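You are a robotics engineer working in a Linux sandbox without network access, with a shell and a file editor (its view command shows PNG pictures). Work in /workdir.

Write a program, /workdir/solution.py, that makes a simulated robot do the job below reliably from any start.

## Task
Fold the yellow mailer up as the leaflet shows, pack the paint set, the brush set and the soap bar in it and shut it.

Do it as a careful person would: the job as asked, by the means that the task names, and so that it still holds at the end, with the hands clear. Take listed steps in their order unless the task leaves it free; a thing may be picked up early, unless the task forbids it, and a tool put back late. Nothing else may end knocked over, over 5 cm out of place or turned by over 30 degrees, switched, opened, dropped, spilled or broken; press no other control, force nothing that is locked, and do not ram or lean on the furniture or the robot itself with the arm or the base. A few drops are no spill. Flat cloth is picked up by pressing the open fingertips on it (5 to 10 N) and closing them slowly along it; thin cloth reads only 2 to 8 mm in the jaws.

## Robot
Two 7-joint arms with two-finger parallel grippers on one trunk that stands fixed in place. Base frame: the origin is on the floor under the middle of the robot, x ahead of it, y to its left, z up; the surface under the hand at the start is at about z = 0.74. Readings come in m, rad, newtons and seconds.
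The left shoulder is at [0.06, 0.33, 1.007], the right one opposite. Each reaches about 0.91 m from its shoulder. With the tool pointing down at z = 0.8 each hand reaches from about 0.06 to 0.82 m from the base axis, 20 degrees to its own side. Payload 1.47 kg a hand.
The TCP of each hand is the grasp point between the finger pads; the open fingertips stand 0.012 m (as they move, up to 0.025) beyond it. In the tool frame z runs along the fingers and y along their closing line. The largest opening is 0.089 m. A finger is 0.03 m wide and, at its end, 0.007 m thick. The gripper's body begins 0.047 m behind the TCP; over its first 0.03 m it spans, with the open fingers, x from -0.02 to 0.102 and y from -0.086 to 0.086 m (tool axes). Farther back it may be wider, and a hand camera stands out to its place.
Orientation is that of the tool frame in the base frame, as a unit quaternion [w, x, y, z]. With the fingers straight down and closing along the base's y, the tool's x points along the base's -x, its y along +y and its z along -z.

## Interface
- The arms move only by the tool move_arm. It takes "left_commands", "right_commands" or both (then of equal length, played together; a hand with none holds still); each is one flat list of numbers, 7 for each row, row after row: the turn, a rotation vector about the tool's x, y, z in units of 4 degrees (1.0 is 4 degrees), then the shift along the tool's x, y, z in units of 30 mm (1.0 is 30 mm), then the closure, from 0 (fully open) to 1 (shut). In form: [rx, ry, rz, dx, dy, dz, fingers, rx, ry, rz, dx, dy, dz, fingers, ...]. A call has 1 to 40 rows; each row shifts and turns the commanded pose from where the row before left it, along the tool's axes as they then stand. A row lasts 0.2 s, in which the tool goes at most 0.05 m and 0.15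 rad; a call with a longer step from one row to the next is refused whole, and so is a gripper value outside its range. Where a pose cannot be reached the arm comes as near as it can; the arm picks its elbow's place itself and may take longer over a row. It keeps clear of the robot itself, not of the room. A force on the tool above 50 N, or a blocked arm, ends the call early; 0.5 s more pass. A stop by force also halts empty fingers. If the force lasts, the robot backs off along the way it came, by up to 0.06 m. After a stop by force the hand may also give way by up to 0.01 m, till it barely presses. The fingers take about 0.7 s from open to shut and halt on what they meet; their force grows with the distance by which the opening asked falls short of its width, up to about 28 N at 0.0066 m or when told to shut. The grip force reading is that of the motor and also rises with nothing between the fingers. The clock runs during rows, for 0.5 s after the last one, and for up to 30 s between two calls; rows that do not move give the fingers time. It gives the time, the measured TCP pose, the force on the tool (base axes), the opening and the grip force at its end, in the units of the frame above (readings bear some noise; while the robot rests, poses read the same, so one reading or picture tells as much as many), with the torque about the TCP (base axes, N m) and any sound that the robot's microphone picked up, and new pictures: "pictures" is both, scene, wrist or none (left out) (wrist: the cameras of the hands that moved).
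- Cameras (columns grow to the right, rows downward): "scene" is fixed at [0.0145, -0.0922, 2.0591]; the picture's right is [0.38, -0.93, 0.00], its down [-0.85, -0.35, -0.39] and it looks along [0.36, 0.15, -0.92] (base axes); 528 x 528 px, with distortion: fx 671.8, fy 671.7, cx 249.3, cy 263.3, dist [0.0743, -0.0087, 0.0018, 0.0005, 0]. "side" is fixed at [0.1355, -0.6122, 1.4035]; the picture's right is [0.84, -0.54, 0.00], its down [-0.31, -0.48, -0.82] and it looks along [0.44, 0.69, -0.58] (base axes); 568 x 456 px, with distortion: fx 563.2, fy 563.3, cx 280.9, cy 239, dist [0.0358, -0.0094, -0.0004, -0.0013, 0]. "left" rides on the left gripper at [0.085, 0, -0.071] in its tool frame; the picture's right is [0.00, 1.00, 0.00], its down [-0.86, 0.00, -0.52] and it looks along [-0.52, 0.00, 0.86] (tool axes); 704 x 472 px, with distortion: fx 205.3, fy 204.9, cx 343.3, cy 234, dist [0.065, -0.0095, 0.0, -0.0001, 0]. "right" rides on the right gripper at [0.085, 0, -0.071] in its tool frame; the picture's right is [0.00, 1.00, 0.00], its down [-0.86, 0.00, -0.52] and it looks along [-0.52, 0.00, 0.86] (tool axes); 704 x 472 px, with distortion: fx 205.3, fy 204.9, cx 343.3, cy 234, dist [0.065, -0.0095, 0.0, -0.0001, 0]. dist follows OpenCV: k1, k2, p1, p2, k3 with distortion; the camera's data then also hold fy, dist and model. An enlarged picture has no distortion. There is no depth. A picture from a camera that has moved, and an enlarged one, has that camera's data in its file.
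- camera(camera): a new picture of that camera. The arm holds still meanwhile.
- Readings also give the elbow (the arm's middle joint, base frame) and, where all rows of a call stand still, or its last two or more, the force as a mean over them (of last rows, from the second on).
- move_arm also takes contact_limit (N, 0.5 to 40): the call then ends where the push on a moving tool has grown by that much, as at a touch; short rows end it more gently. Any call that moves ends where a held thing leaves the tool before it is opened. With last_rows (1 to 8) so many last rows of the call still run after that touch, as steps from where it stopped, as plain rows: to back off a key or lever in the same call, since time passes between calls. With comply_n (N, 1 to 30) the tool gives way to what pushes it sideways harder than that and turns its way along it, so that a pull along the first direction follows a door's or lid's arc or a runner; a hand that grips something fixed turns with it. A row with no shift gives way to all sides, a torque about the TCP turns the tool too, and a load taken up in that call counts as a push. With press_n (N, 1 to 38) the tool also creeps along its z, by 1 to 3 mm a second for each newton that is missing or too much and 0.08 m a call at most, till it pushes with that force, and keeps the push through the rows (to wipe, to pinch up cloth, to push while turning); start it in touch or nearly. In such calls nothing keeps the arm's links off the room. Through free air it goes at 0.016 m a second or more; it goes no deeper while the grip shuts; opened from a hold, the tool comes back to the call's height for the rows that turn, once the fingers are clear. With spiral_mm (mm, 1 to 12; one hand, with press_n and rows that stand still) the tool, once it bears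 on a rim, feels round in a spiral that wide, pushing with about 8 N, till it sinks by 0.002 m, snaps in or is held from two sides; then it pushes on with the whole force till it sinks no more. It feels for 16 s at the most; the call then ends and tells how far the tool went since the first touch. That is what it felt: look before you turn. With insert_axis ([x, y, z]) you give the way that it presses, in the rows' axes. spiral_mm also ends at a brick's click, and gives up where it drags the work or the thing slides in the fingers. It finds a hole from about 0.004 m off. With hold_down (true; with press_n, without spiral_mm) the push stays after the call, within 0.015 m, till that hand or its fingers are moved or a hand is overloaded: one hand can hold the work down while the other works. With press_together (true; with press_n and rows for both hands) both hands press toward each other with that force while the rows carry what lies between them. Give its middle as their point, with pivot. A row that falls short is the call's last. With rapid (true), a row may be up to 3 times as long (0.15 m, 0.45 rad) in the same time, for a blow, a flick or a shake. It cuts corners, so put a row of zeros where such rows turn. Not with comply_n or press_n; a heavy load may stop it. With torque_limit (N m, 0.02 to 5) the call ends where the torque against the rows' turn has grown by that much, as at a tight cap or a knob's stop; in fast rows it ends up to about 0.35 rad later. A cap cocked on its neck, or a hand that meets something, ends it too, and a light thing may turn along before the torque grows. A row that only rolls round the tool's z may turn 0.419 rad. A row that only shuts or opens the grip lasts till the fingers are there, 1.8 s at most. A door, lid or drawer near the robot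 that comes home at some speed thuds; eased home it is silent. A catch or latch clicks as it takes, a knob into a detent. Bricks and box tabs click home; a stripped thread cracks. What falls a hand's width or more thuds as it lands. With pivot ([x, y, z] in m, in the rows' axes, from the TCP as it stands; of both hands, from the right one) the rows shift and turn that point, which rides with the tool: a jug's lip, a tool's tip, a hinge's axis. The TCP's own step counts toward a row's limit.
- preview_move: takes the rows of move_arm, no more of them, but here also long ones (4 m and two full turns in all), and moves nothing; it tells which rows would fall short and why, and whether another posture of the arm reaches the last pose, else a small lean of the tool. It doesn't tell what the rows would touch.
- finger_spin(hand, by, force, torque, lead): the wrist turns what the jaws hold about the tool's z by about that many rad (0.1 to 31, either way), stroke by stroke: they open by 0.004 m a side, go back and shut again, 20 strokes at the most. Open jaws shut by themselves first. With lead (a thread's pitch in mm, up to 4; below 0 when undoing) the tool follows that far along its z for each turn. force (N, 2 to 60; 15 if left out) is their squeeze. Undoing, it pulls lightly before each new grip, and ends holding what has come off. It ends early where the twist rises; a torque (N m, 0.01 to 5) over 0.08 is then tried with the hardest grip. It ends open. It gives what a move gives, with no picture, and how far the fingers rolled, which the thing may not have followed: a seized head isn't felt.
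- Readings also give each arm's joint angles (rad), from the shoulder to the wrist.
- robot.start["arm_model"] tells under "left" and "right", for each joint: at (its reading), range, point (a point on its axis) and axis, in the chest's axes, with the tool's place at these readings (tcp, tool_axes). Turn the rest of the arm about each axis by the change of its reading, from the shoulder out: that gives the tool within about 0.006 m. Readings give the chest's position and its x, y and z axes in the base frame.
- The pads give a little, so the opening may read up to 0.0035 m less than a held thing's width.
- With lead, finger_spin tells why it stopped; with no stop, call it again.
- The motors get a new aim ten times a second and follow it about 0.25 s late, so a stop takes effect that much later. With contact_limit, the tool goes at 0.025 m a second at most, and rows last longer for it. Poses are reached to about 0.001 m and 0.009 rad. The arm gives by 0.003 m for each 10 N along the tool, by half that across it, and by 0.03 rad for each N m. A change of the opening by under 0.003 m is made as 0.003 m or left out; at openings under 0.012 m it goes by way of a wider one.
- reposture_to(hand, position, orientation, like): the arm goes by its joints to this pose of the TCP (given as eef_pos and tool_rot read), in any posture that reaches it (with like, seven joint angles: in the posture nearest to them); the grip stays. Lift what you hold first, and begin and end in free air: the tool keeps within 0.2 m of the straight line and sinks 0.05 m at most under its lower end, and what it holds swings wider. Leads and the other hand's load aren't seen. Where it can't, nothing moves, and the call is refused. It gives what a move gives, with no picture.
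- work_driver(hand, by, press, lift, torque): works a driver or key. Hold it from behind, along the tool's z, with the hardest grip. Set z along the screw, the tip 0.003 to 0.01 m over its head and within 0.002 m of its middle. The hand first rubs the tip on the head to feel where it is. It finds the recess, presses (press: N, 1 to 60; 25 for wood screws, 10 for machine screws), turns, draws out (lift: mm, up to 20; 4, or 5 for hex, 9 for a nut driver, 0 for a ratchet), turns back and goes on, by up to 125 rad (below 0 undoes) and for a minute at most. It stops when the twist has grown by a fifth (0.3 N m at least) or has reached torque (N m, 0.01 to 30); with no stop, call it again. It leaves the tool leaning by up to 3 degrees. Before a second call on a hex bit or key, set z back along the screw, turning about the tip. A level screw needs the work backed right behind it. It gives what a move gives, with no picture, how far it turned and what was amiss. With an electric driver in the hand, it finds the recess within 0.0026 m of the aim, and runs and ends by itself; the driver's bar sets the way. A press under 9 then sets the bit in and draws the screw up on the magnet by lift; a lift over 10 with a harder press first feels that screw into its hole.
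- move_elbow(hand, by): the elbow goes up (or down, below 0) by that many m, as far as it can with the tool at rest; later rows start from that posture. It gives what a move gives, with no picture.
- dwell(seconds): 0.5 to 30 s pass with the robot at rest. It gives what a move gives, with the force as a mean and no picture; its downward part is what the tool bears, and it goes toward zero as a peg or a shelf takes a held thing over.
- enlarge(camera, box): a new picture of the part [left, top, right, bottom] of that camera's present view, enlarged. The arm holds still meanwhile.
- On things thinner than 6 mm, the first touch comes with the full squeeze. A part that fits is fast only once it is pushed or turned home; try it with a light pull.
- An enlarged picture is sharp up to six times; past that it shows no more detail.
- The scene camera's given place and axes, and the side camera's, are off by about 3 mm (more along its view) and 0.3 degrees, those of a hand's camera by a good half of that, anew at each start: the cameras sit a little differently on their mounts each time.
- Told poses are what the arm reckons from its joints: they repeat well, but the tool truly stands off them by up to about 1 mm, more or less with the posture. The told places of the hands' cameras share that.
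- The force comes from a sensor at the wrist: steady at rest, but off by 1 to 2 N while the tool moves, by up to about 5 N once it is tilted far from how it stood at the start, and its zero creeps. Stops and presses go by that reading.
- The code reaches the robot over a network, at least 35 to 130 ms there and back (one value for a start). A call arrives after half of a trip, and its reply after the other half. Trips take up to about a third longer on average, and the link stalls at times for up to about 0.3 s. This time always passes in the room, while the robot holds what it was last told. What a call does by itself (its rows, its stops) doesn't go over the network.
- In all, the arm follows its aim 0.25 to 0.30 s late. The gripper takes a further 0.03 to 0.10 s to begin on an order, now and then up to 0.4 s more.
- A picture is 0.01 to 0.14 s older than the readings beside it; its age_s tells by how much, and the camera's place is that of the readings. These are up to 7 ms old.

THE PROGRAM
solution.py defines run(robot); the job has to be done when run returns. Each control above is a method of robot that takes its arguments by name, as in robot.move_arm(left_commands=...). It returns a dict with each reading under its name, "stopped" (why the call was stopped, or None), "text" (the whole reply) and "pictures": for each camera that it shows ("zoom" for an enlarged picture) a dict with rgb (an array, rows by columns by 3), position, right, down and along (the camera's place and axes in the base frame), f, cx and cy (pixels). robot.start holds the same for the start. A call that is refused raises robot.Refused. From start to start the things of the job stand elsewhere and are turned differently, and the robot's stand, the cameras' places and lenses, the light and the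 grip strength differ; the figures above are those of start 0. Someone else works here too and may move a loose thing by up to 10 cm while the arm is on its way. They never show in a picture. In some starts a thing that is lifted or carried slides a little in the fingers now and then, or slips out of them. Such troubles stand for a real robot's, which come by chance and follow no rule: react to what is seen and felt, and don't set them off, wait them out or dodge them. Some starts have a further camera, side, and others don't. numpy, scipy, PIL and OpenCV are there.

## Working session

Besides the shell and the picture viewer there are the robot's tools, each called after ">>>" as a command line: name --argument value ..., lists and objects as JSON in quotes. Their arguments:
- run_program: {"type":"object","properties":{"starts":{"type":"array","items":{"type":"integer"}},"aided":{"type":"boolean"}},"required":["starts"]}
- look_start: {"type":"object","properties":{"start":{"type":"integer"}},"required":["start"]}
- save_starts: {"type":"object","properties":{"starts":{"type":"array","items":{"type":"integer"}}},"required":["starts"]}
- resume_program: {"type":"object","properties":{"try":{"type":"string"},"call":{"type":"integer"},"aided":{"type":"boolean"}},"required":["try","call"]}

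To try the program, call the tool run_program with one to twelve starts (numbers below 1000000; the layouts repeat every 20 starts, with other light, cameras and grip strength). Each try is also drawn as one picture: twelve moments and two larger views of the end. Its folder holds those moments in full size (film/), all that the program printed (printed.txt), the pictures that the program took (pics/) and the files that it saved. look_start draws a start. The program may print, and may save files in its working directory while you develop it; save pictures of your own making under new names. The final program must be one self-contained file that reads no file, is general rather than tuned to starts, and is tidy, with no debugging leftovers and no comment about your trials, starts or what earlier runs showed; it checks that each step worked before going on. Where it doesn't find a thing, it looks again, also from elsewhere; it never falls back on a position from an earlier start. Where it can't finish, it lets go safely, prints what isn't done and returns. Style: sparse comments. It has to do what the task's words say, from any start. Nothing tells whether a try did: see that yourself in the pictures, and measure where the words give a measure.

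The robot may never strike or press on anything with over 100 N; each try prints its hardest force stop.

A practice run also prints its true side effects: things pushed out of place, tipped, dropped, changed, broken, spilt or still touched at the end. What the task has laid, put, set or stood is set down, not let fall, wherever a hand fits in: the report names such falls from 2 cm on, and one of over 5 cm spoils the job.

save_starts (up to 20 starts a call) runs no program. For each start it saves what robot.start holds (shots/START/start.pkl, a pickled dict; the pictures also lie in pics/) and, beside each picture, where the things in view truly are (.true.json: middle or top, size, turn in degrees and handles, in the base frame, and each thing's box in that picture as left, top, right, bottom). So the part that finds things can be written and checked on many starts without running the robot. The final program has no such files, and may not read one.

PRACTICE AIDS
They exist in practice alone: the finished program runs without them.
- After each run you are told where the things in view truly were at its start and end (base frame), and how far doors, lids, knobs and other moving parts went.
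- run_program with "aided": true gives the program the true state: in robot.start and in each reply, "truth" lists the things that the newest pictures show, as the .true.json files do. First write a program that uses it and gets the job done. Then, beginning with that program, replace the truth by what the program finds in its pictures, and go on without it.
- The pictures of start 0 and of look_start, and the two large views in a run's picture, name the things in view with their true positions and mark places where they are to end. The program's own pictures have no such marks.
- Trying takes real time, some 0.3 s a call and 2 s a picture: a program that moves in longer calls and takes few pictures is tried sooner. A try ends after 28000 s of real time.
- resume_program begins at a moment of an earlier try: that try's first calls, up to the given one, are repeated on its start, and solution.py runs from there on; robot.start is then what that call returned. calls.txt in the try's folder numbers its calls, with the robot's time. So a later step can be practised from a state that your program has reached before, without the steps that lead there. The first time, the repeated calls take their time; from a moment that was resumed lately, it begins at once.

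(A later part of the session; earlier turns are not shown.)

```bash
cd /workdir && cat src/job.py
```

```text
class Worker(Arms):
    """Moves and looks, with poses given in the mailer's frame."""

    def __init__(self, robot):
        super().__init__(robot)
        self.sight = Sight()
        self.box, self.loose, self.views = None, {}, []
        self.folds = dict.fromkeys(self.sight.mailer.panels, 0)

    def shoot(self, names=CAMERAS):
        return [self.sight.view(name, self.call("camera", camera=name)["pictures"][name]) for name in names]

    def expect(self, folds, spread=12):
        self.folds.update(folds)
        self.loose.update(dict.fromkeys(folds, spread))

    def look(self, options=({},)):
        """Finds the mailer; the options are other ways in which it may be folded."""
        self.views = self.shoot()
        loose = {**self.loose, **{name: 8 for folds in options for name in folds}}
        found = self.sight.follow(self.views, self.box, [{**self.folds, **folds} for folds in options], loose)
        need(found, "the mailer isn't seen as it should be")
        (self.box, self.folds), self.loose = found, {}

    def look_around(self, options=({},)):
        """Finds the mailer with the hands parked or, failing that, from above it."""
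        with suppress(Trouble):
            return self.look(options)
        for hand, side in SIDE.items():
            self.travel(hand, Pose([480, 190 * side, HIGH + 30], aim(-Z, side * Y), OPEN))
        self.look(options)
        for hand in SIDE:
            self.park(hand)

    def move(self, hand, path, **how):
        path = path if isinstance(path, list) else [path]
        return self.go(**{hand: [self.box @ p for p in path]}, **how)

    def approach(self, hand, pose, by=25, height=HIGH, speed=60):
        self.travel(hand, (self.box @ pose).back(by), height)
        self.move(hand, pose, speed=speed)

    def hover(self, hand, pose, height=HIGH):
        """Goes to a pose near the loose mailer and makes sure that it still stands there."""
        for _ in range(4):
            before = self.box
            self.travel(hand, before @ pose, height)
            self.look()
            if apart(before, self.box) < 15:
                return self.move(hand, pose)
        raise Trouble("the mailer keeps moving")

    def pinch(self, hand, pose, what):
        self.move(hand, pose.opened(0), rest=4)
        need(1.5 < self.gap(hand) < 5, f"the {what} isn't in the {hand} hand")
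        self.holding.add(hand)

    def leave(self, hand, by=60, gap=None):
        self.holding.discard(hand)
        if gap is not None:
            self.go(**{hand: self.aimed[hand].opened(gap)}, rest=1)
        self.go(**{hand: self.aimed[hand].back(by)}, speed=120)

    def park(self, hand):
        self.travel(hand, resting(hand))
        if np.abs(np.subtract(self.last[hand + "_joint angles"], REST)).max() > 0.5:
            self.unwind(hand)

    def press(self, hand, force, pull=None):
        """Presses down; with pull, it also draws toward the robot with that force."""
        for _ in range(4):
            felt = self.force(hand)
            missing = vec(0 if pull is None else pull - felt[0], 0, max(0, force - felt[2]))
            if np.linalg.norm(missing) > 3:
                self.go(**{hand: self.aimed[hand].moved(-missing / (2, 2, 2.8))}, speed=20, rest=1)

    def let_go(self):
        """Frees the hands after a mishap: what is carried is set down, and the hand that holds the mailer down leaves last."""
        for hand in sorted(SIDE, key=lambda hand: (self.force(hand)[2] > 6, hand in self.holding, self.aimed[hand].p[2])):
            carrying = self.holding == {hand} and self.gap(hand) > 1.5 and self.last[hand + "_grip_force"] > 4
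            self.holding.discard(hand)
            drop = self.aimed[hand].p[2] - (0 if self.gap(hand) > 20 else 40)
            with suppress(Trouble):
                if carrying and drop > 0:
                    self.go(**{hand: self.aimed[hand].moved(-Z * drop)}, speed=25, options={"contact_limit": 4})
                if self.aimed[hand].p[2] < HIGH - 20:
                    self.leave(hand, 80, min(OPEN, self.gap(hand) + 16) if self.gap(hand) > 1 else None)
        for hand in SIDE:
            with suppress(Trouble):
                self.park(hand)

    def attempt(self, step, arguments, options):
        """Does a step; after a mishap it looks at what has become of the mailer and tries again."""
        for tries in range(7):
            try:
                if tries:
                    self.expect({name: angle for name, angle in self.folds.items() if angle > 10}, 8)
                    self.look_around([{}] + options)
                getattr(self, step)(*arguments)
                return True
            except Trouble as trouble:
                print(f"{step.replace('_', ' ')}: {trouble}")
                self.let_go()
        return False


class Packer(Worker):
    """Finds the table and the things to pack, and carries them."""

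    def survey(self):
        first = [self.sight.view(name, self.robot.start["pictures"][name]) for name in CAMERAS]
        found = self.sight.follow(first, None, [self.folds], {})
        self.box = found[0] if found else None
        for hand in SIDE:
            self.park(hand)
        self.look_around()
        self.sight.correct(first, self.sight.drift)
        views = self.views + first
        self.edge = self.sight.front_edge(views)
        need(self.edge, "the table's edge isn't seen")
        self.ground = grid((550, 0), (450, 750), 5)
        bare = np.any([view.above(view.table, self.ground) for view in views], 0) & (self.ground[..., 0] > self.edge)
        self.bare = cv2.medianBlur(bare.astype(np.uint8), 5) > 0
        self.brink = flat(max(self.edge + 82, 323), 0, 0)
        self.bench = flat(np.clip(520, self.edge + 95, self.edge + 300), 0, 0)
        self.midway = flat(min(self.bench.p[0], self.edge + 135), 0, 0)
        self.items, self.packed = {name: self.sight.item(views, name) for name in ITEMS}, {}
        for name in ITEMS:
            self.items[name] = self.items[name] or self.seek(name)

    def inside(self, place):
        return (np.abs(self.box.inverse() @ place.p)[:2] < (62, 93)).all()

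    def hemmed(self, place):
        """Whether a thing lies so close beside the upright mailer that the open hand would push it."""
        return self.folds["back"] > 45 and not self.inside(place) and (np.abs(self.box.inverse() @ place.p)[:2] < (140, 200)).all()

    def check_items(self, views=None):
        """Takes the items' places from the last look; one that lies outside the mailer counts as not packed."""
        for name in ITEMS:
            seen = self.sight.item(views or self.views, name)
            if seen and (name in self.items or not self.inside(seen)):
                self.items[name] = seen

    def find(self, views, name, near=None):
        """An item's place: on the table, in the mailer, or on another item."""
        seen = self.sight.item(views, name, near.p[:2], (200, 200)) if near else self.sight.item(views, name)
        newest = {view.name: view for view in self.views + views}.values()
        loose = {other: place for other, place in self.items.items() if place and other != name}
        if not seen and near and not self.inside(near):
            seen = self.sight.piled(views, name, near.p * (1, 1, 0), loose)
        if not seen or self.inside(seen):
            packed = {other: self.box @ place for other, place in self.packed.items() if other != name}
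            seen = self.sight.piled(newest, name, self.box @ (Z * slot(name, "left").p), packed) or seen
        for place in loose.values():
            seen = seen or self.sight.piled(newest, name, place.p * (1, 1, 0), loose)
        return seen

    def seek(self, name):
        self.views = self.shoot()
        spot = self.find(self.views, name)
        lookouts = [Pose([x, y, HIGH], aim(-Z, X), OPEN) for x, y in ((420, 400), (420, -400), (600, 300), (600, -300))]
        if self.folds["back"] > 45:
            lookouts.insert(0, self.box @ Pose([-15, 10, 100], aim(-Z, -X), 60))
        for pose in lookouts:
            if spot is None:
                hand = "left" if pose.p[1] > -200 else "right"
                self.travel(hand, pose)
                spot = self.find(self.shoot(["scene", hand]), name)
                self.park(hand)
        need(spot, f"the {name} isn't seen")
        return spot

    def patch(self, *shapes):
        """The cells of the table's map that lie within the hulls of some sets of points."""
        cells = np.zeros(self.bare.shape, np.uint8)
        for points in shapes:
            corners = np.rint((points - self.ground[0, 0])[:, 1::-1] / 5).astype(np.int32)
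            cv2.fillConvexPoly(cells, cv2.convexHull(corners), 1)
        return cells > 0

    def oblong(self, place, length, width):
        return self.patch(place @ (vec(length, width, 0) / 2 * [(1, 1, 0), (1, -1, 0), (-1, -1, 0), (-1, 1, 0)]))

    def footprint(self, name, margin):
        return self.oblong(self.items[name], *np.add(ITEMS[name][:2], 2 * margin))

    def neighbours(self, name, margin=0):
        return np.any([self.footprint(other, margin) for other in self.items if other != name], 0)

    def free_ground(self, name):
        return self.patch(self.ground[self.bare]) & ~self.neighbours(name)

    def crowded(self, name):
        """Whether another item lies where a finger would come down."""
        spot = self.items[name]
        return spot.p[2] < 5 and (self.oblong(spot, 34, ITEMS[name][1] + 42) & self.neighbours(name)).any()

    def way_out(self, hand, name):
        """The best way to slide an item, so that the fingers find room beside it."""
        spot, (length, width, _) = self.items[name], ITEMS[name]
        taken = ~self.free_ground(name) | self.patch(self.box @ self.sight.mailer.faces(self.folds))
        choices = []
        for way in (far * vec(cos(a), sin(a), 0) for far in (40, 65, 90) for a in range(0, 360, 30)):
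            halfway, end = spot @ flat(*way[:2] / 2, 0), spot @ flat(*way[:2], 0)
            needed = self.oblong(halfway, length, width) | self.oblong(end, length + 20, width + 70)
            awkward = abs(np.linalg.norm((end.p - SHOULDER[hand])[:2]) - 450)
            choices.append((10 * (needed & taken).sum() + np.linalg.norm(way) + abs(way[1]) + awkward / 2, *(end.p - spot.p)))
        return vec(*min(choices)[1:])

    def work_area(self, dragging):
        shapes = [[(place.p[0] + u, v, 0) for place in (self.midway, self.bench) for u in (-130, 190) for v in (-335, 335)]]
        if dragging:
            places = [between(self.box, self.brink, t) for t in np.linspace(0, 1, 8)] + [self.midway]
            shapes += [place @ (self.sight.mailer.points * 1.05) for place in places]
        return self.patch(*map(np.array, shapes))

    def item_grip(self, name):
        """The hand for an item, the item's frame with x toward the camera, the grip in it and a sideways lean."""
        spot, (_, width, height) = self.items[name], ITEMS[name]
        hand = "left" if spot.p[1] > 0 else "right"
        gap = width + (13 if self.inside(spot) else 24)
        choices = []
        for place in (spot, spot @ flat(0, 0, 180)):
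            twist = abs(wrap(place.heading - bearing(spot.p - SHOULDER[hand])))
            camera = place @ (X * 110)
            cramped = camera[0] > self.edge + 470 and abs(camera[1]) < 400 or self.inside(spot) and camera[0] > self.box.p[0] + 30
            for pitch in range(-30, 31, 5):
                for roll in range(-8, 9, 4):
                    tip = max(height - 9, 3 + 16 * sin(abs(pitch)) + 45 * sin(abs(roll)))
                    grip, lean = Pose(Z * tip, turn(Y, pitch) @ aim(-Z, X), gap), about(Z * tip, X, roll)
                    if np.linalg.norm(wrist_from_shoulder(hand, place @ lean @ grip)) < REACH:
                        cost = abs(pitch) + 3 * abs(roll) + twist / 100 + 500 * (twist > 160) + 100 * cramped
                        choices.append((cost, len(choices), place, grip, lean))
        need(choices, f"the {name} is out of reach")
        return hand, *min(choices)[2:]

    def take(self, name):
        """Lifts an item a little; returns the hand and its grip in the item's frame."""
        width, blocked = ITEMS[name][1], None
        for _ in range(8):
            hand, place, grip, lean = self.item_grip(name)
            self.reach(hand, (self.on_top(name) if self.hemmed(place) else place @ lean @ grip).back(70))
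            views = self.shoot([hand])
            seen = self.find(views, name, place)
            if seen is None:
                self.park(hand)
                self.items[name] = self.seek(name)
                continue
            self.items[name] = seen
            if np.linalg.norm(seen.p - place.p) > 25 or abs(wrap(seen.heading - place.heading, 180)) > 15:
                continue
            if self.hemmed(place):
                u, v, _ = self.box.inverse() @ seen.p
                self.drag_item(hand, name, self.box.R @ vec(min(0, -10 - u) * (abs(v) > 110), np.copysign(245, v) - v, 0))
                continue
            if self.inside(seen) and (np.abs(self.box.inverse() @ seen.p - slot(name, hand).p)[:2] > (18, 9)).any():
                self.centre(hand, name)
                continue
            if not self.inside(seen) and (self.crowded(name) or blocked and np.linalg.norm(seen.p - blocked.p) < 10):
                self.check_items(views)
                self.drag_item(hand, name, self.way_out(hand, name))
                continue
            pose = Pose(seen.p, turn(Z, place.heading + wrap(seen.heading - place.heading, 180))) @ lean @ grip
            self.go(**{hand: pose.back(28)}, speed=70)
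            self.go(**{hand: pose}, speed=25, options={"contact_limit": 8})
            if self.inside(seen) or self.pose(hand).p[2] < pose.p[2] + 5:
                self.go(**{hand: self.aimed[hand].opened(width - 3)}, rest=4)
                self.go(**{hand: self.aimed[hand].moved(Z * 30)}, speed=80, rest=1)
                if self.carries(hand, name):
                    self.holding.add(hand)
                    return hand, grip.opened(width - 3)
            else:
                blocked = seen
            self.note("missed", hand)
            self.leave(hand, 60, grip.gap)
        raise Trouble(f"the {name} couldn't be picked up")

    def reach(self, hand, pose):
        """Goes to a pose over an item; over the mailer the hand comes down in front of the lid."""
        if self.inside(pose) and not self.inside(self.aimed[hand]):
            self.travel(hand, Pose(self.box @ vec(-25, 0, 110), pose.R, pose.gap))
        self.travel(hand, pose, 0 if self.inside(pose) else HIGH)

    def on_top(self, name):
        return Pose(self.items[name].p + Z * 12, self.box.R @ aim(-Z, -X), 0)

    def drag_item(self, hand, name, way):
        """Drags an item by its top."""
        touch = Pose(self.on_top(name).p, self.aimed[hand].R, 0)
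        self.go(**{hand: touch.back(30)}, speed=70, rest=2)
        self.go(**{hand: touch}, speed=25, options={"contact_limit": 3})
< truncated lines 295-456 >
...the left hand ends up holding the blank down."""
        for _ in range(14):
            self.clear(True)
            if not self.at_brink():
                self.drag()
                for hand in SIDE:
                    self.park(hand)
                if not self.at_brink():
                    continue
            self.hover("left", blank_hold().moved(Z * 40))
            self.move("left", blank_hold().moved(Z * 6), speed=80)
            self.move("left", blank_hold().moved(-Z * 3.5), speed=25, rest=1)
            self.press("left", 18, 2)
            self.look()
            if self.at_brink(4):
                return
            self.leave("left", 40)
        raise Trouble("the mailer can't be brought to the table's edge")

    def scoop_front(self):
        self.bring_to_edge()
        self.approach("right", scoop(0, -9), 40, 200, 80)
        self.move("right", scoop(0, 2), speed=25)
        self.move("right", [scoop(a, 2 if a <= 30 else 1) for a in steps(0, 65, 5)], speed=40)
        self.note("scooped", *SIDE)
        self.move("right", [front_grip(65, -42, gap=8), front_grip(65, -42)], speed=30, rest=2)
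        self.leave("left", 40)
        self.pinch("right", front_grip(65, -42), "front wall")
        self.park("left")

    def raise_front(self):
        angle = max(65, self.folds["front"])
        if angle > 65:
            self.take_front("right", angle, self.box, 0)
        else:
            self.scoop_front()
        self.box = (self.midway if self.midway.p[0] < 450 else self.brink).moved(Z * 1.5)
        self.move("right", front_grip(angle, -42), speed=80)
        self.move("right", [front_grip(a, -42) for a in steps(angle, 136, 7)], speed=80)
        self.dwell(25)
        self.move("right", [front_grip(a, -42) for a in steps(136, 80, 7)], speed=80)
        self.expect({"front": 80}, 3)
        self.look()

    def raise_back(self):
        if "right" not in self.holding:
            if self.folds["back"] > 68:
                return
            self.take_front("right", 80, self.midway, 0)
        grip = self.box.inverse() @ self.aimed["right"]
        carry = lambda a: self.box @ hung(a) @ about(FRONT, Y, -0.3 * a) @ grip
        self.go(right=[carry(a) for a in steps(0, 36, 4)], speed=120)
        self.approach("left", hung(36) @ back_grip(0, 50), 90, speed=80)
        self.pinch("left", hung(36) @ back_grip(0), "back wall")
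        down = steps(36, 0, 3)
        self.go(right=[carry(a) for a in down], left=[self.box @ hung(a) @ back_grip(78 * (1 - a / 36)) for a in down], speed=100)
        self.leave("right", 60, 30)
        self.travel("right", self.box @ Pose([-60, -300, 200], aim(-Z, -Y)), 200)
        self.park("right")
        self.move("left", [pitched((a - 78) * 0.2) @ back_grip(a) for a in steps(78, 136, 6)], speed=100)
        self.dwell(25)
        self.move("left", [pitched(max(0, a - 90) * 0.25) @ back_grip(a) for a in steps(136, 88, 6)], speed=100)
        self.leave("left", 100, 40)
        self.park("left")
        self.expect({"front": 80, "back": 78})
        self.look()
        need(self.folds["back"] > 68, "the back wall doesn't stay up")

    def take_front(self, hand, angle, place, lean=12):
        """Takes the mailer by its front wall and slides it to a place."""
        side = SIDE[hand]
        grip = front_grip(angle, 42 * side, lean=lean, gap=40, side=side)
        self.hover(hand, grip.back(60))
        self.move(hand, grip, speed=120)
        self.pinch(hand, grip, "front wall")
        self.box = place
        self.move(hand, grip.opened(0), speed=80)

    def fold_ears(self, hand):
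        side, holder = SIDE[hand], OTHER[hand]
        self.clear()
        self.take_front(holder, 84, self.bench)
        for end, most in ((1, 157), (-1, 150)):
            self.approach(hand, ear_push(side, end, -20).moved(X * end * 7), 60, HIGH if end > 0 else 100, 100)
            self.move(hand, [ear_push(side, end, a) for a in steps(-20, most, 12)], speed=70, rest=10)
            eased = ear_push(side, end, most - 30)
            self.move(hand, [eased, eased.back(70)], speed=100)
        self.park(hand)
        self.leave(holder, 60, 30)
        self.park(holder)
        self.expect({hand + " front ear": 83, hand + " back ear": 83, "front": 80, "back": 73}, 10)
        self.look()
        need(min(self.folds[f"{hand} {end} ear"] for end in ("front", "back")) > 68, f"the {hand} ears don't stay in")

    def crease_side(self, far):
        """Rolls the mailer onto a side flap, so that the flap stays off the table afterwards."""
        hand, side = OTHER[far], SIDE[far]
        self.take_front(hand, np.clip(self.folds["front"], 84, 88), self.bench)
        grip = self.box.inverse() @ self.aimed[hand]
        rolls = [about(vec(0, 93 * side, 0), -side * X, a).moved(-side * Y * a * 1.7) @ grip for a in np.linspace(0, 60, 9)]
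        self.move(hand, rolls[1:], speed=120, rest=5)
        self.move(hand, rolls[-2:1:-1], speed=120)
        self.move(hand, grip, speed=25, options={"contact_limit": 12})
        self.leave(hand, 60, 30)
        self.expect({far + " outer": 27})

    def roll(self, hand, start, end):
        """Swings the inner wall on; where it snags, it is eased back and tried again."""
        for _ in range(3):
            if not self.move(hand, [side_roll(SIDE[hand], a) for a in steps(start, end, 5)], speed=40, options={"contact_limit": 11}):
                return
            self.move(hand, side_roll(SIDE[hand], start), speed=40)
        raise Trouble(f"the {hand} inner wall is stuck")

    def press_ears(self, hand):
        """Pressing on the far ears holds the mailer and pulls the front and back walls upright."""
        self.travel(hand, self.box @ ear_press(SIDE[hand], 0).moved(Z * 5), 90)
        self.move(hand, [ear_press(SIDE[hand], t) for t in np.linspace(0, 1, 6)], speed=15, rest=1)
        need(self.force(hand)[2] > 2, f"the {hand} ears aren't held down")

    def lock_tabs(self, hand):
        """Swings the inner wall's tabs over their slots; rocking the eased jaws works them in."""
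        side = SIDE[hand]
        self.move(hand, [side_pinch(side, *s) for s in ((29, -4), (25, -2), (21, -1), (17, 0), (13, 0), (8, 0), (0, 0))], rest=3)
        self.note("pinched", hand, OTHER[hand])
        rocking = [side_jaws(side, (-7, height), lean, 14) for height, lean in ((8, -6), (8, -6), (5, -11), (5, -11), (5, -11), (3, -3))]
        for _ in range(4 if self.gap(hand) < 14 else 0):
            caught = self.clicks
            self.move(hand, rocking, spin=4, rest=1)
            self.note("swept", hand, OTHER[hand])
            if caught:
                break

    def raise_side(self, hand):
        """Brings a side wall upright, with its inner wall level over the mailer."""
        side, holder = SIDE[hand], OTHER[hand]
        rolled = self.folds[hand + " top"] + self.folds[hand + " inner"] > 55
        bare_ears = self.folds[holder + " inner"] < 45
        self.clear()
        if self.folds[hand + " outer"] < 15:
            self.crease_side(hand)
        elif apart(self.box, self.bench) > 15:
            self.take_front(holder, np.clip(self.folds["front"], 84, 88), self.bench)
            self.leave(holder, 60, 30)
        self.hover(holder, floor_hold(-side).back(80), 100)
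        if rolled and bare_ears:
            self.press_ears(holder)
        else:
            self.move(holder, floor_hold(-side).back(10), speed=80)
            self.move(holder, floor_hold(-side), speed=25)
            self.press(holder, 18)
        if rolled:
            path = [side_catch(side, out) for out in (60, 0)]
        else:
            path = [side_raise(side, 10).moved(side * Y * 30)] + [side_raise(side, a) for a in range(10, 91, 10)]
        self.go(**{hand: self.aimed[hand].opened(path[0].gap)})
        self.reposture(hand, self.box @ path[0].moved(Z * 150 + side * Y * 30), [-1.6, 1.3, 1.2, 2.45, -0.7, 0.7, -2.9])
        self.move(hand, path[0].moved(Z * 25))
        self.move(hand, path, speed=70)
        self.move(hand, [side_roll(side, a) for a in steps(60 if rolled else 0, 85, 10)], speed=40)
        self.note("rolled", hand, holder)
        if bare_ears and not rolled:
            self.press_ears(holder)

    def roll_side(self, hand):
        side, holder = SIDE[hand], OTHER[hand]
        self.raise_side(hand)
        firm = eased = self.aimed[holder]
        if self.folds[holder + " inner"] < 45:
            # The near ears must be right down while the wall's top folds, but the end walls mustn't pinch it afterwards.
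            firm, eased = firm.moved(-Z * 9), firm.moved(-Z)
        self.note("held", hand, holder)
        self.roll(hand, 85, 115)
        self.note("half", hand, holder)
        self.go(**{holder: firm}, speed=15, rest=1)
        self.roll(hand, 115, 155)
        self.clicks = 0
        # Where the tabs don't catch, the mailer is set free to centre itself in the jaws.
        for lift in (0, 20, 0, 20):
            self.move(hand, side_pinch(side, 33, -5), speed=25)
            self.note("low", hand, holder)
            self.go(**{holder: eased.moved(Z * lift)}, speed=20)
            self.lock_tabs(hand)
            if self.clicks:
                break
        self.move(hand, side_pinch(side, 32, 0, 12).moved(side * Y * 8), speed=30)
        self.leave(hand, 70)
        self.leave(holder, 70)
        if not self.clicks:
            self.check_side(hand)
        self.move(hand, [Pose([-4, 89 * side, z], DOWN, 0) for z in (82, 80, 78, 76, 66)], speed=30)
        self.press(hand, 27)
        self.note("seated", hand)
        need(self.clicks or self.pose(hand).p[2] < 66.4, f"the {hand} wall's tabs aren't in their slots")
        self.leave(hand, 50)
        self.park(holder)
        self.park(hand)
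        self.check_side(hand)

    def check_side(self, hand):
        self.expect({name: angle for name, angle in self.folds.items() if "ear" in name}, 5)
        self.look([side_locked(hand), side_sprung(hand)])
        need(self.folds[hand + " outer"] > 80, f"the {hand} wall has sprung open")

    def fold_wings(self):
        lid = self.folds["lid"]
        grips = {hand: wing_grip(side, self.folds[hand + " wing"], lid, 50) for hand, side in SIDE.items()}
        self.travel("right", self.box @ grips["right"].back(70))
        self.hover("left", grips["left"].back(70))
        self.move("right", grips["right"].back(70))
        self.go(**{hand: self.box @ grip for hand, grip in grips.items()}, speed=70)
        self.go(**{hand: self.aimed[hand].opened(0) for hand in SIDE}, rest=4)
        need(all(1.5 < self.gap(hand) < 5 for hand in SIDE), "the lid's wings aren't in the hands")
        states = lambda wing: [(wing + (94 - wing) * t, lid) for t in steps(0, 1, 0.085)] + [(94, a) for a in steps(lid, 62, 5)]
        self.go(**{hand: [self.box @ wing_grip(side, *s) for s in states(self.folds[hand + " wing"])] for hand, side in SIDE.items()}, speed=80)
        self.dwell(20)
        self.go(**{hand: self.aimed[hand].opened(16) for hand in SIDE}, rest=1)
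        self.go(**{hand: self.aimed[hand].back(50) for hand in SIDE}, speed=80)
        for hand in SIDE:
            self.park(hand)
        self.expect({"lid": 40, "left wing": 87, "right wing": 87})
        self.look()
        need(min(self.folds[hand + " wing"] for hand in SIDE) > 75, "the lid's wings aren't in the mailer")

    def reopen_lid(self):
        """Lifts the lid by a tuck flap that has stayed outside."""
        lid, fold = self.folds["lid"], self.folds["tuck"]
        self.approach("left", tuck_lift(lid, fold, 24), 70)
        self.pinch("left", tuck_lift(lid, fold), "tuck flap")
        self.move("left", [tuck_lift(a, fold) for a in steps(lid, 38, 6)], speed=60)
        self.note("lifted", "left")
        self.leave("left", 60, 30)
        self.park("left")
        self.expect({"lid": 44})
        self.look()
        need(self.folds["lid"] < 56, "the lid doesn't open again")

    def crease_tuck(self):
        """The lid is bent further down, too: if it sprang back, its wings would come to sit on the side walls."""
        state = vec(self.folds["lid"], self.folds["tuck"])
        self.approach("left", tuck_grip(*state, 70), 70, speed=100)
        self.pinch("left", tuck_grip(*state), "tuck flap")
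        for goal, seconds in (((45, 87), 12), ((68 if state[0] < 42 else 45, 52), 6), ((43, 52), 1)):
            self.move("left", [tuck_grip(*(state + (goal - state) * t)) for t in steps(0, 1, 0.1)], speed=80)
            self.dwell(seconds)
            self.note("crease", "left")
            state = vec(*goal)
        self.leave("left", 60, 30)
        self.park("left")
        self.expect({"lid": 41, "tuck": 51})
        self.look()
        need(self.folds["tuck"] > 35, "the tuck flap isn't creased")

    def insert_tuck(self):
        if self.folds["lid"] > 56:
            self.reopen_lid()
        self.crease_tuck()
        self.travel("left", self.box @ tuck_reach(15))
        self.move("left", [tuck_reach(a) for a in steps(15, 44, 8)], speed=60)
        self.note("down", "left")
        self.move("left", [tuck_jaws(44, a) for a in steps(55, 120, 5)], speed=40)
        self.note("tuck", "left")
        start = 44
        for inward, force in ((1, 9), (3, 13), (5, 20)):
            path = [tuck_in(a).moved(X * inward) for a in steps(start, 74, 2.5)]
            if not self.move("left", path, speed=30, options={"contact_limit": force}):
                self.note("in", "left")
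                return
            self.note("blocked", "left")
            start = 52
            self.move("left", tuck_in(start).moved(X * inward), speed=30)
        raise Trouble("the tuck flap doesn't go in")

    def shut_lid(self):
        self.hover("right", rim_hold(-1).back(30))
        self.move("right", rim_hold(-1), speed=25)
        self.press("right", 20, 2)
        if self.folds["tuck"] < 75:
            self.insert_tuck()
        else:
            self.travel("left", self.box @ lid_push(60))
        self.move("left", [lid_push(a) for a in np.linspace(80, 93, 4)], speed=30, rest=1, options={"contact_limit": 16})
        self.note("shut", "left")
        need(self.pose("left").p[2] < 61.5, "the lid doesn't go all the way down")
        self.dwell(20)
        for hand in SIDE:
            self.leave(hand, 40)
        self.park("right")
        self.travel("left", self.box @ Pose([40, 150, 150], aim(-Z, X), OPEN), 170)
        self.expect({"lid": 90, "tuck": 89, "left wing": 89, "right wing": 89}, 8)
        self.look([{}, {"lid": 60, "tuck": 60}, {"lid": 70, "tuck": 38}])
        self.park("left")
        # Seen from behind, the label of a lid that is ajar covers the place of the shut lid's yellow rim.
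        view, rim = self.views[CAMERAS.index("left")], lid_frame(90) @ [(116, y, CARD / 2) for y in range(0, 61, 4)]
        need(self.folds["tuck"] > 75 and view.above(view.label, self.box @ rim).mean() < 0.5, "the lid doesn't stay shut")
```

```bash
cd /workdir && cat src/main.py; cat dev/replay.py; cat mk mkfinal
```

```text
def plan():
    """The steps: what each one does, its method and arguments, and the folds that a mishap in it may leave."""
    yield "find the mailer and the things to pack", "survey", (), []
    yield "raise the front wall", "raise_front", (), [{"front": a} for a in (0, 45, 80)]
    yield "raise the back wall", "raise_back", (), [{"back": a} for a in (0, 40, 78)]
    for hand in ("left", "right"):
        ears = [{hand + " back ear": back, hand + " front ear": front} for back, front in ((0, 0), (45, 0), (83, 0), (83, 45), (83, 83))]
        yield f"fold the {hand} ears in", "fold_ears", (hand,), ears
    for hand in ("right", "left"):
        walls = [side_wall(hand, *angles) for angles in ((0, 0, 0), (27, 0, 0), (50, 20, 20), (50, 54, 17))]
        yield f"roll the {hand} wall over and lock it", "roll_side", (hand,), walls + [side_sprung(hand), side_locked(hand)]
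    for name in ITEMS:
        yield f"pack the {name}", "pack", (name,), []
    wings = [{"lid": lid, "left wing": wing, "right wing": wing} for lid, wing in ((0, 0), (0, 45), (30, 50), (40, 87))]
    yield "fold the lid's wings in", "fold_wings", (), wings
    yield "tuck the lid in", "shut_lid", (), [{"lid": lid, "tuck": tuck} for lid, tuck in ((40, 0), (41, 51), (60, 60), (70, 38), (80, 98), (90, 89))]


def run(robot):
    folder = Folder(robot)
    todo = list(plan())
    while todo and folder.attempt(*todo[0][1:]):
        todo.pop(0)
    print("Not done: " + "; ".join(step[0] for step in todo) if todo else "The mailer is packed and shut.")
"""Offline replay of a final-build run's pictures through the program's vision (motion is faked)."""
import sys, glob, json, pickle, importlib.util, numpy as np
from PIL import Image
np.set_printoptions(precision=1, suppress=True, linewidth=200)
def load(path):
    spec=importlib.util.spec_from_file_location('S', path); S=importlib.util.module_from_spec(spec); spec.loader.exec_module(S); return S
def pic(f):
    j=json.load(open(f[:-4]+'.json')); j={k:(np.array(v) if isinstance(v,list) else v) for k,v in j.items()}; j['rgb']=np.array(Image.open(f).convert('RGB')); j['file']=f; return j
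class Done(Exception): pass
def make(S, run):
    fs=sorted(f for f in glob.glob(f'/workdir/runs/{run}/pics/*.png') if 'side' not in f)
    start={f.split('_')[-1][:-4]:pic(f) for f in fs if '/000_' in f}; fs=[f for f in fs if '/000_' not in f]
    class R:
        Refused=RuntimeError
    R.start={'pictures':start}
    for h in S.SIDE: R.start.update({h+'_tool_rot':[0,0,1,0],h+'_eef_pos':np.array([.4,.2*S.SIDE[h],1.07]),h+'_finger_gap':.0887,h+'_ft_force':[0,0,0],h+'_joint angles':S.REST,h+'_grip_force':0})
    A=S.Folder(R); A.fs=fs
    def call(name,**k):
        if name=='camera':
            if not fs or not fs[0].endswith(k['camera']+'.png'): raise Done(f'desync {fs[:1]} {k}')
            return {'pictures':{k['camera']:pic(fs.pop(0))}}
    def go(speed=0,spin=0,rest=0,options=None,**paths):
        for h,p in paths.items():
            for q in (p if isinstance(p,list) else [p]): A.aimed[h]=q if q.gap is not None else q.opened(A.aimed[h].gap)
        A.clicks=1
    A.call,A.go,A.pose,A.gap,A.carries,A.press=call,go,lambda h:A.aimed[h],lambda h:3,lambda h,n:True,lambda *a:None
    real=S.need; S.need=lambda c,m: real(c or not any(w in m for w in ('seen','stay shut','reach')),m)
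    return A
#!/bin/bash
cd /workdir; cat src/core.py src/fold.py src/sight.py src/job.py src/main.py src/dev.py - > solution.py; python3 -m py_compile solution.py
#!/usr/bin/env python3
import re, py_compile, sys
parts = [open(f'/workdir/src/{n}.py').read() for n in ('core', 'fold', 'sight', 'job', 'main')]
s = ''.join(parts)
s = s.replace('    def log(self, hands, stopped):\n        pass\n\n', '')
s = ''.join(l for l in s.splitlines(True) if not re.match(r'\s*(self\.note\(|self\.log\(|self\.share = )', l))
out = sys.argv[1] if len(sys.argv) > 1 else '/workdir/solution.py'
open(out, 'w').write(s)
compile(s, out, 'exec')
assert not re.search(r'\bnote\b|\bTR\b|truth|open\(', s)
names = re.findall(r'^\s*def (\w+)|^(\w+) = |^class (\w+)', s, re.M)
for n in (''.join(t) for t in names):
    if not n.startswith('__') and len(re.findall(r'\b' + n + r'\b', s)) < 2: print('unused', n)
print(len(s.splitlines()), 'lines')
```

```bash
cd /workdir; sed -n 293,458p src/job.py
```

```text
        self.go(**{hand: touch.back(30)}, speed=70, rest=2)
        self.go(**{hand: touch}, speed=25, options={"contact_limit": 3})
        pressed = self.aimed[hand].moved(-Z * 1.7)
        self.go(**{hand: [pressed, pressed.moved(way)]}, speed=25, rest=1)
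        self.note("item dragged", hand)
        self.leave(hand, 70)
        self.items[name] = self.items[name].moved(way)

    def centre(self, hand, name):
        """Brings an item that has fallen into the mailer to where the jaws fit round it."""
        holder = OTHER[hand]
        self.approach(holder, rim_hold(SIDE[holder]), 30, speed=25)
        self.press(holder, 16)
        self.go(**{hand: self.on_top(name).back(65)}, rest=2)
        self.drag_item(hand, name, (self.box @ slot(name, hand).p - self.items[name].p) * (1, 1, 0))
        self.leave(holder, 40)
        self.park(holder)

    def carries(self, hand, name):
        return abs(self.gap(hand) - ITEMS[name][1]) < 2 and self.last[hand + "_grip_force"] > 4

    def set_down(self, hand, name, pose):
        self.go(**{hand: pose.moved(Z * 12)}, speed=80)
        for force in (3, 6):
            self.go(**{hand: pose.moved(-Z * 3)}, speed=12, options={"contact_limit": force})
            need(self.carries(hand, name), f"the {name} has left the hand")
            if self.pose(hand).p[2] < pose.p[2] + 4:
                break
        need(self.pose(hand).p[2] < pose.p[2] + 9, f"the {name} doesn't go all the way down")
        self.note("down " + name, hand)
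        self.leave(hand, 30, ITEMS[name][1] + 6)

    def handy(self, hand):
        """The cells of the table's map on a hand's side that it reaches with ease."""
        away = np.linalg.norm((self.ground - SHOULDER[hand])[..., :2], axis=2)
        return (np.abs(away - 450) < 150) & (self.ground[..., 1] * SIDE[hand] > 0)

    def carry(self, hand, name, goal):
        """Carries an item low over the table, by a point that keeps it from passing over the others."""
        start = self.aimed[hand]
        clearance = 5 * cv2.distanceTransform(self.free_ground(name).astype(np.uint8), cv2.DIST_L2, 3)
        risk = np.maximum(0, ITEMS[name][0] / 2 + 25 - clearance)
        points = np.vstack([goal.p, self.ground[self.handy(hand) & self.bare & ~self.work_area(False)]]) * (1, 1, 0)
        cost = 30.0 * (np.arange(len(points)) > 0)
        for end in (start.p * (1, 1, 0), points[0]):
            cells = (np.linspace(end, points, 20) - self.ground[0, 0])[..., 1::-1] / 5
            cost += np.linalg.norm(points - end, axis=1) * (1 + View.read(risk, cells).mean(0) / 3)
        self.note(f"via {cost.argmin()} {points[cost.argmin()]} from {start.p} to {goal.p}")
        if cost.argmin():
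            self.travel(hand, Pose(points[cost.argmin()] + Z * start.p[2], start.R), 42)
        self.travel(hand, goal, 42)

    def stow(self, name, area):
        """Sets an item down beside the area where the mailer is folded."""
        length, width, _ = ITEMS[name]
        hand, grip = self.take(name)
        free = (self.bare | self.footprint(name, 15)) & ~area & ~self.neighbours(name, 25)
        room = cv2.erode(free.astype(np.uint8), np.ones((length // 5 + 8, width // 5 + 8)), borderValue=0) > 0
        room &= self.handy(hand)
        need(room.any(), f"there is no room for the {name}")
        spots = self.ground[room]
        spot = flat(*spots[np.linalg.norm(spots - self.bench.p - SIDE[hand] * Y * 410, axis=1).argmin(), :2], 0)
        self.carry(hand, name, (spot @ grip).moved(Z * 30))
        self.set_down(hand, name, spot @ grip)
        self.items[name] = spot
        self.park(hand)

    def in_the_way(self, dragging):
        area = self.work_area(dragging)
        return [name for name in self.items if (area & self.footprint(name, 5)).any()]

    def too_far(self, name):
        return self.item_grip(name)[2].R[2, 2] > -0.999

    def clear(self, dragging=False):
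        self.check_items()
        for name in self.items:
            if name in self.in_the_way(dragging) or self.too_far(name):
                self.stow(name, self.work_area(dragging))

    def pack(self, name):
        self.check_items()
        if name not in self.items:
            return
        if self.too_far(name):
            self.stow(name, self.work_area(False))
        try:
            hand, grip = self.take(name)
        except Trouble:
            if not self.inside(self.items[name]):
                raise
            print(f"The {name} is left as it has fallen into the mailer.")
            self.packed[name] = self.box.inverse() @ self.items.pop(name)
            return self.let_go()
        side, place = SIDE[hand], slot(name, hand)
        u, v, _ = place.p
        start = self.box.inverse() @ self.aimed[hand]
        if self.inside(self.aimed[hand]):
            place = Pose(place.p, turn(Z, start.heading + wrap(place.heading - start.heading, 180)))
        R = (place @ grip).R
        if not self.inside(self.aimed[hand]):
            self.move(hand, Pose([start.p[0], side * max(start.p[1] * side, 290), 42], start.R))
            self.carry(hand, name, self.box @ Pose([-20, 280 * side, 45], aim(-Z, side * Y)))
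            self.hover(hand, Pose([-20, 215 * side, 45], R), 45)
            grip = self.grip_seen(hand, name, grip)
            over = (place @ grip).moved(Z * (75 - place.p[2]))
            self.move(hand, [over.moved(vec(-20 - u, 190 * side - v, 0)), over.moved(vec(-6, 12 * side, 0)), (place @ grip).moved(Z * 25)], speed=170)
        self.set_down(hand, name, self.box @ place @ grip)
        del self.items[name]
        self.packed[name] = place
        if name == "soap bar":
            # Pushed aside, it leaves room for the fingers that bring the paint set.
            self.move(hand, [Pose([u, 22, 36], R, 0), Pose([u, 22, 10], R), Pose([u, -22, 10], R), Pose([u, -14, 10], R)], speed=40)
            self.packed[name] = place.moved(-Y * 30)
        self.move(hand, Pose([-30, 0, 150], R))
        self.park(hand)
        self.look()
        self.check_items()
        need(name not in self.items, f"the {name} lies outside the mailer")

    def grip_seen(self, hand, name, grip):
        """The grip, corrected by how far the item has slid along the jaws."""
        held = self.pose(hand) @ grip.inverse()
        seen = self.sight.item([view for view in self.views if view.name == hand], name, held.p[:2], (120, 120), held.p[2])
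        slid = (held.inverse() @ seen.p)[0] if seen else 0
        self.note(f"slid {seen and held.inverse() @ seen.p} true {TR.get(name) and held.inverse() @ (vec(*TR[name]['centre']) * 1e3 - Z * 740)}")
        return grip.moved(-X * slid * (abs(slid) > 6))


class Folder(Packer):
    def at_brink(self, slack=0):
        off = self.box.p - self.brink.p
        return abs(off[0]) < 4 + slack and abs(off[1]) < 15 + slack and abs(self.box.heading) < 3 + slack / 2

    def drag(self):
        """Slides and turns the blank toward the table's edge under the fingertips of both hands."""
        before, askew = self.box, wrap(self.box.heading, 90)
        twist = np.clip(-before.heading, -55 - askew, 55 - askew)
        goal = between(before, self.brink, -twist / before.heading if twist else 1)
        first = spots = drag_spots(round(before.heading / 90))
        touch = lambda places, z: {hand: [drag_touch(place @ spots[hand]).moved(Z * z) for place in places] for hand in SIDE}
        for hand, poses in touch([before], 40).items():
            self.travel(hand, poses[0])
        self.look()
        if apart(before, self.box) > 15 or self.in_the_way(True):
            return
        self.go(**touch([self.box], 6), speed=80)
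        self.go(**touch([self.box], -4.5), speed=25, rest=1)
        for _ in range(5):
            # The fingertips slip a little, so a stroke must be short enough to keep them on the card.
            way = apart(self.box, goal) + 1
            places = [between(self.box, goal, t) for t in steps(0, min(1 + 2 / (way + 4), 120 / way), 40 / way)]
            self.go(**touch(places, -4.5), speed=80, rest=1)
            self.note("dragged", *SIDE)
            self.box = places[-1]
            self.look()
            spots = {hand: self.box.inverse() @ self.aimed[hand].p for hand in SIDE}
            near = self.at_brink() if apart(goal, self.brink) < 1 else apart(self.box, goal) < 30
            if near or max(np.linalg.norm((spots[hand] - first[hand])[:2]) for hand in SIDE) > 35:
                break
        self.go(**{hand: self.aimed[hand].moved(Z * 60) for hand in SIDE}, speed=120)

    def bring_to_edge(self):
        """Brings the blank's front wall over the table's edge; the left hand ends up holding the blank down."""
        for _ in range(14):
            self.clear(True)
```

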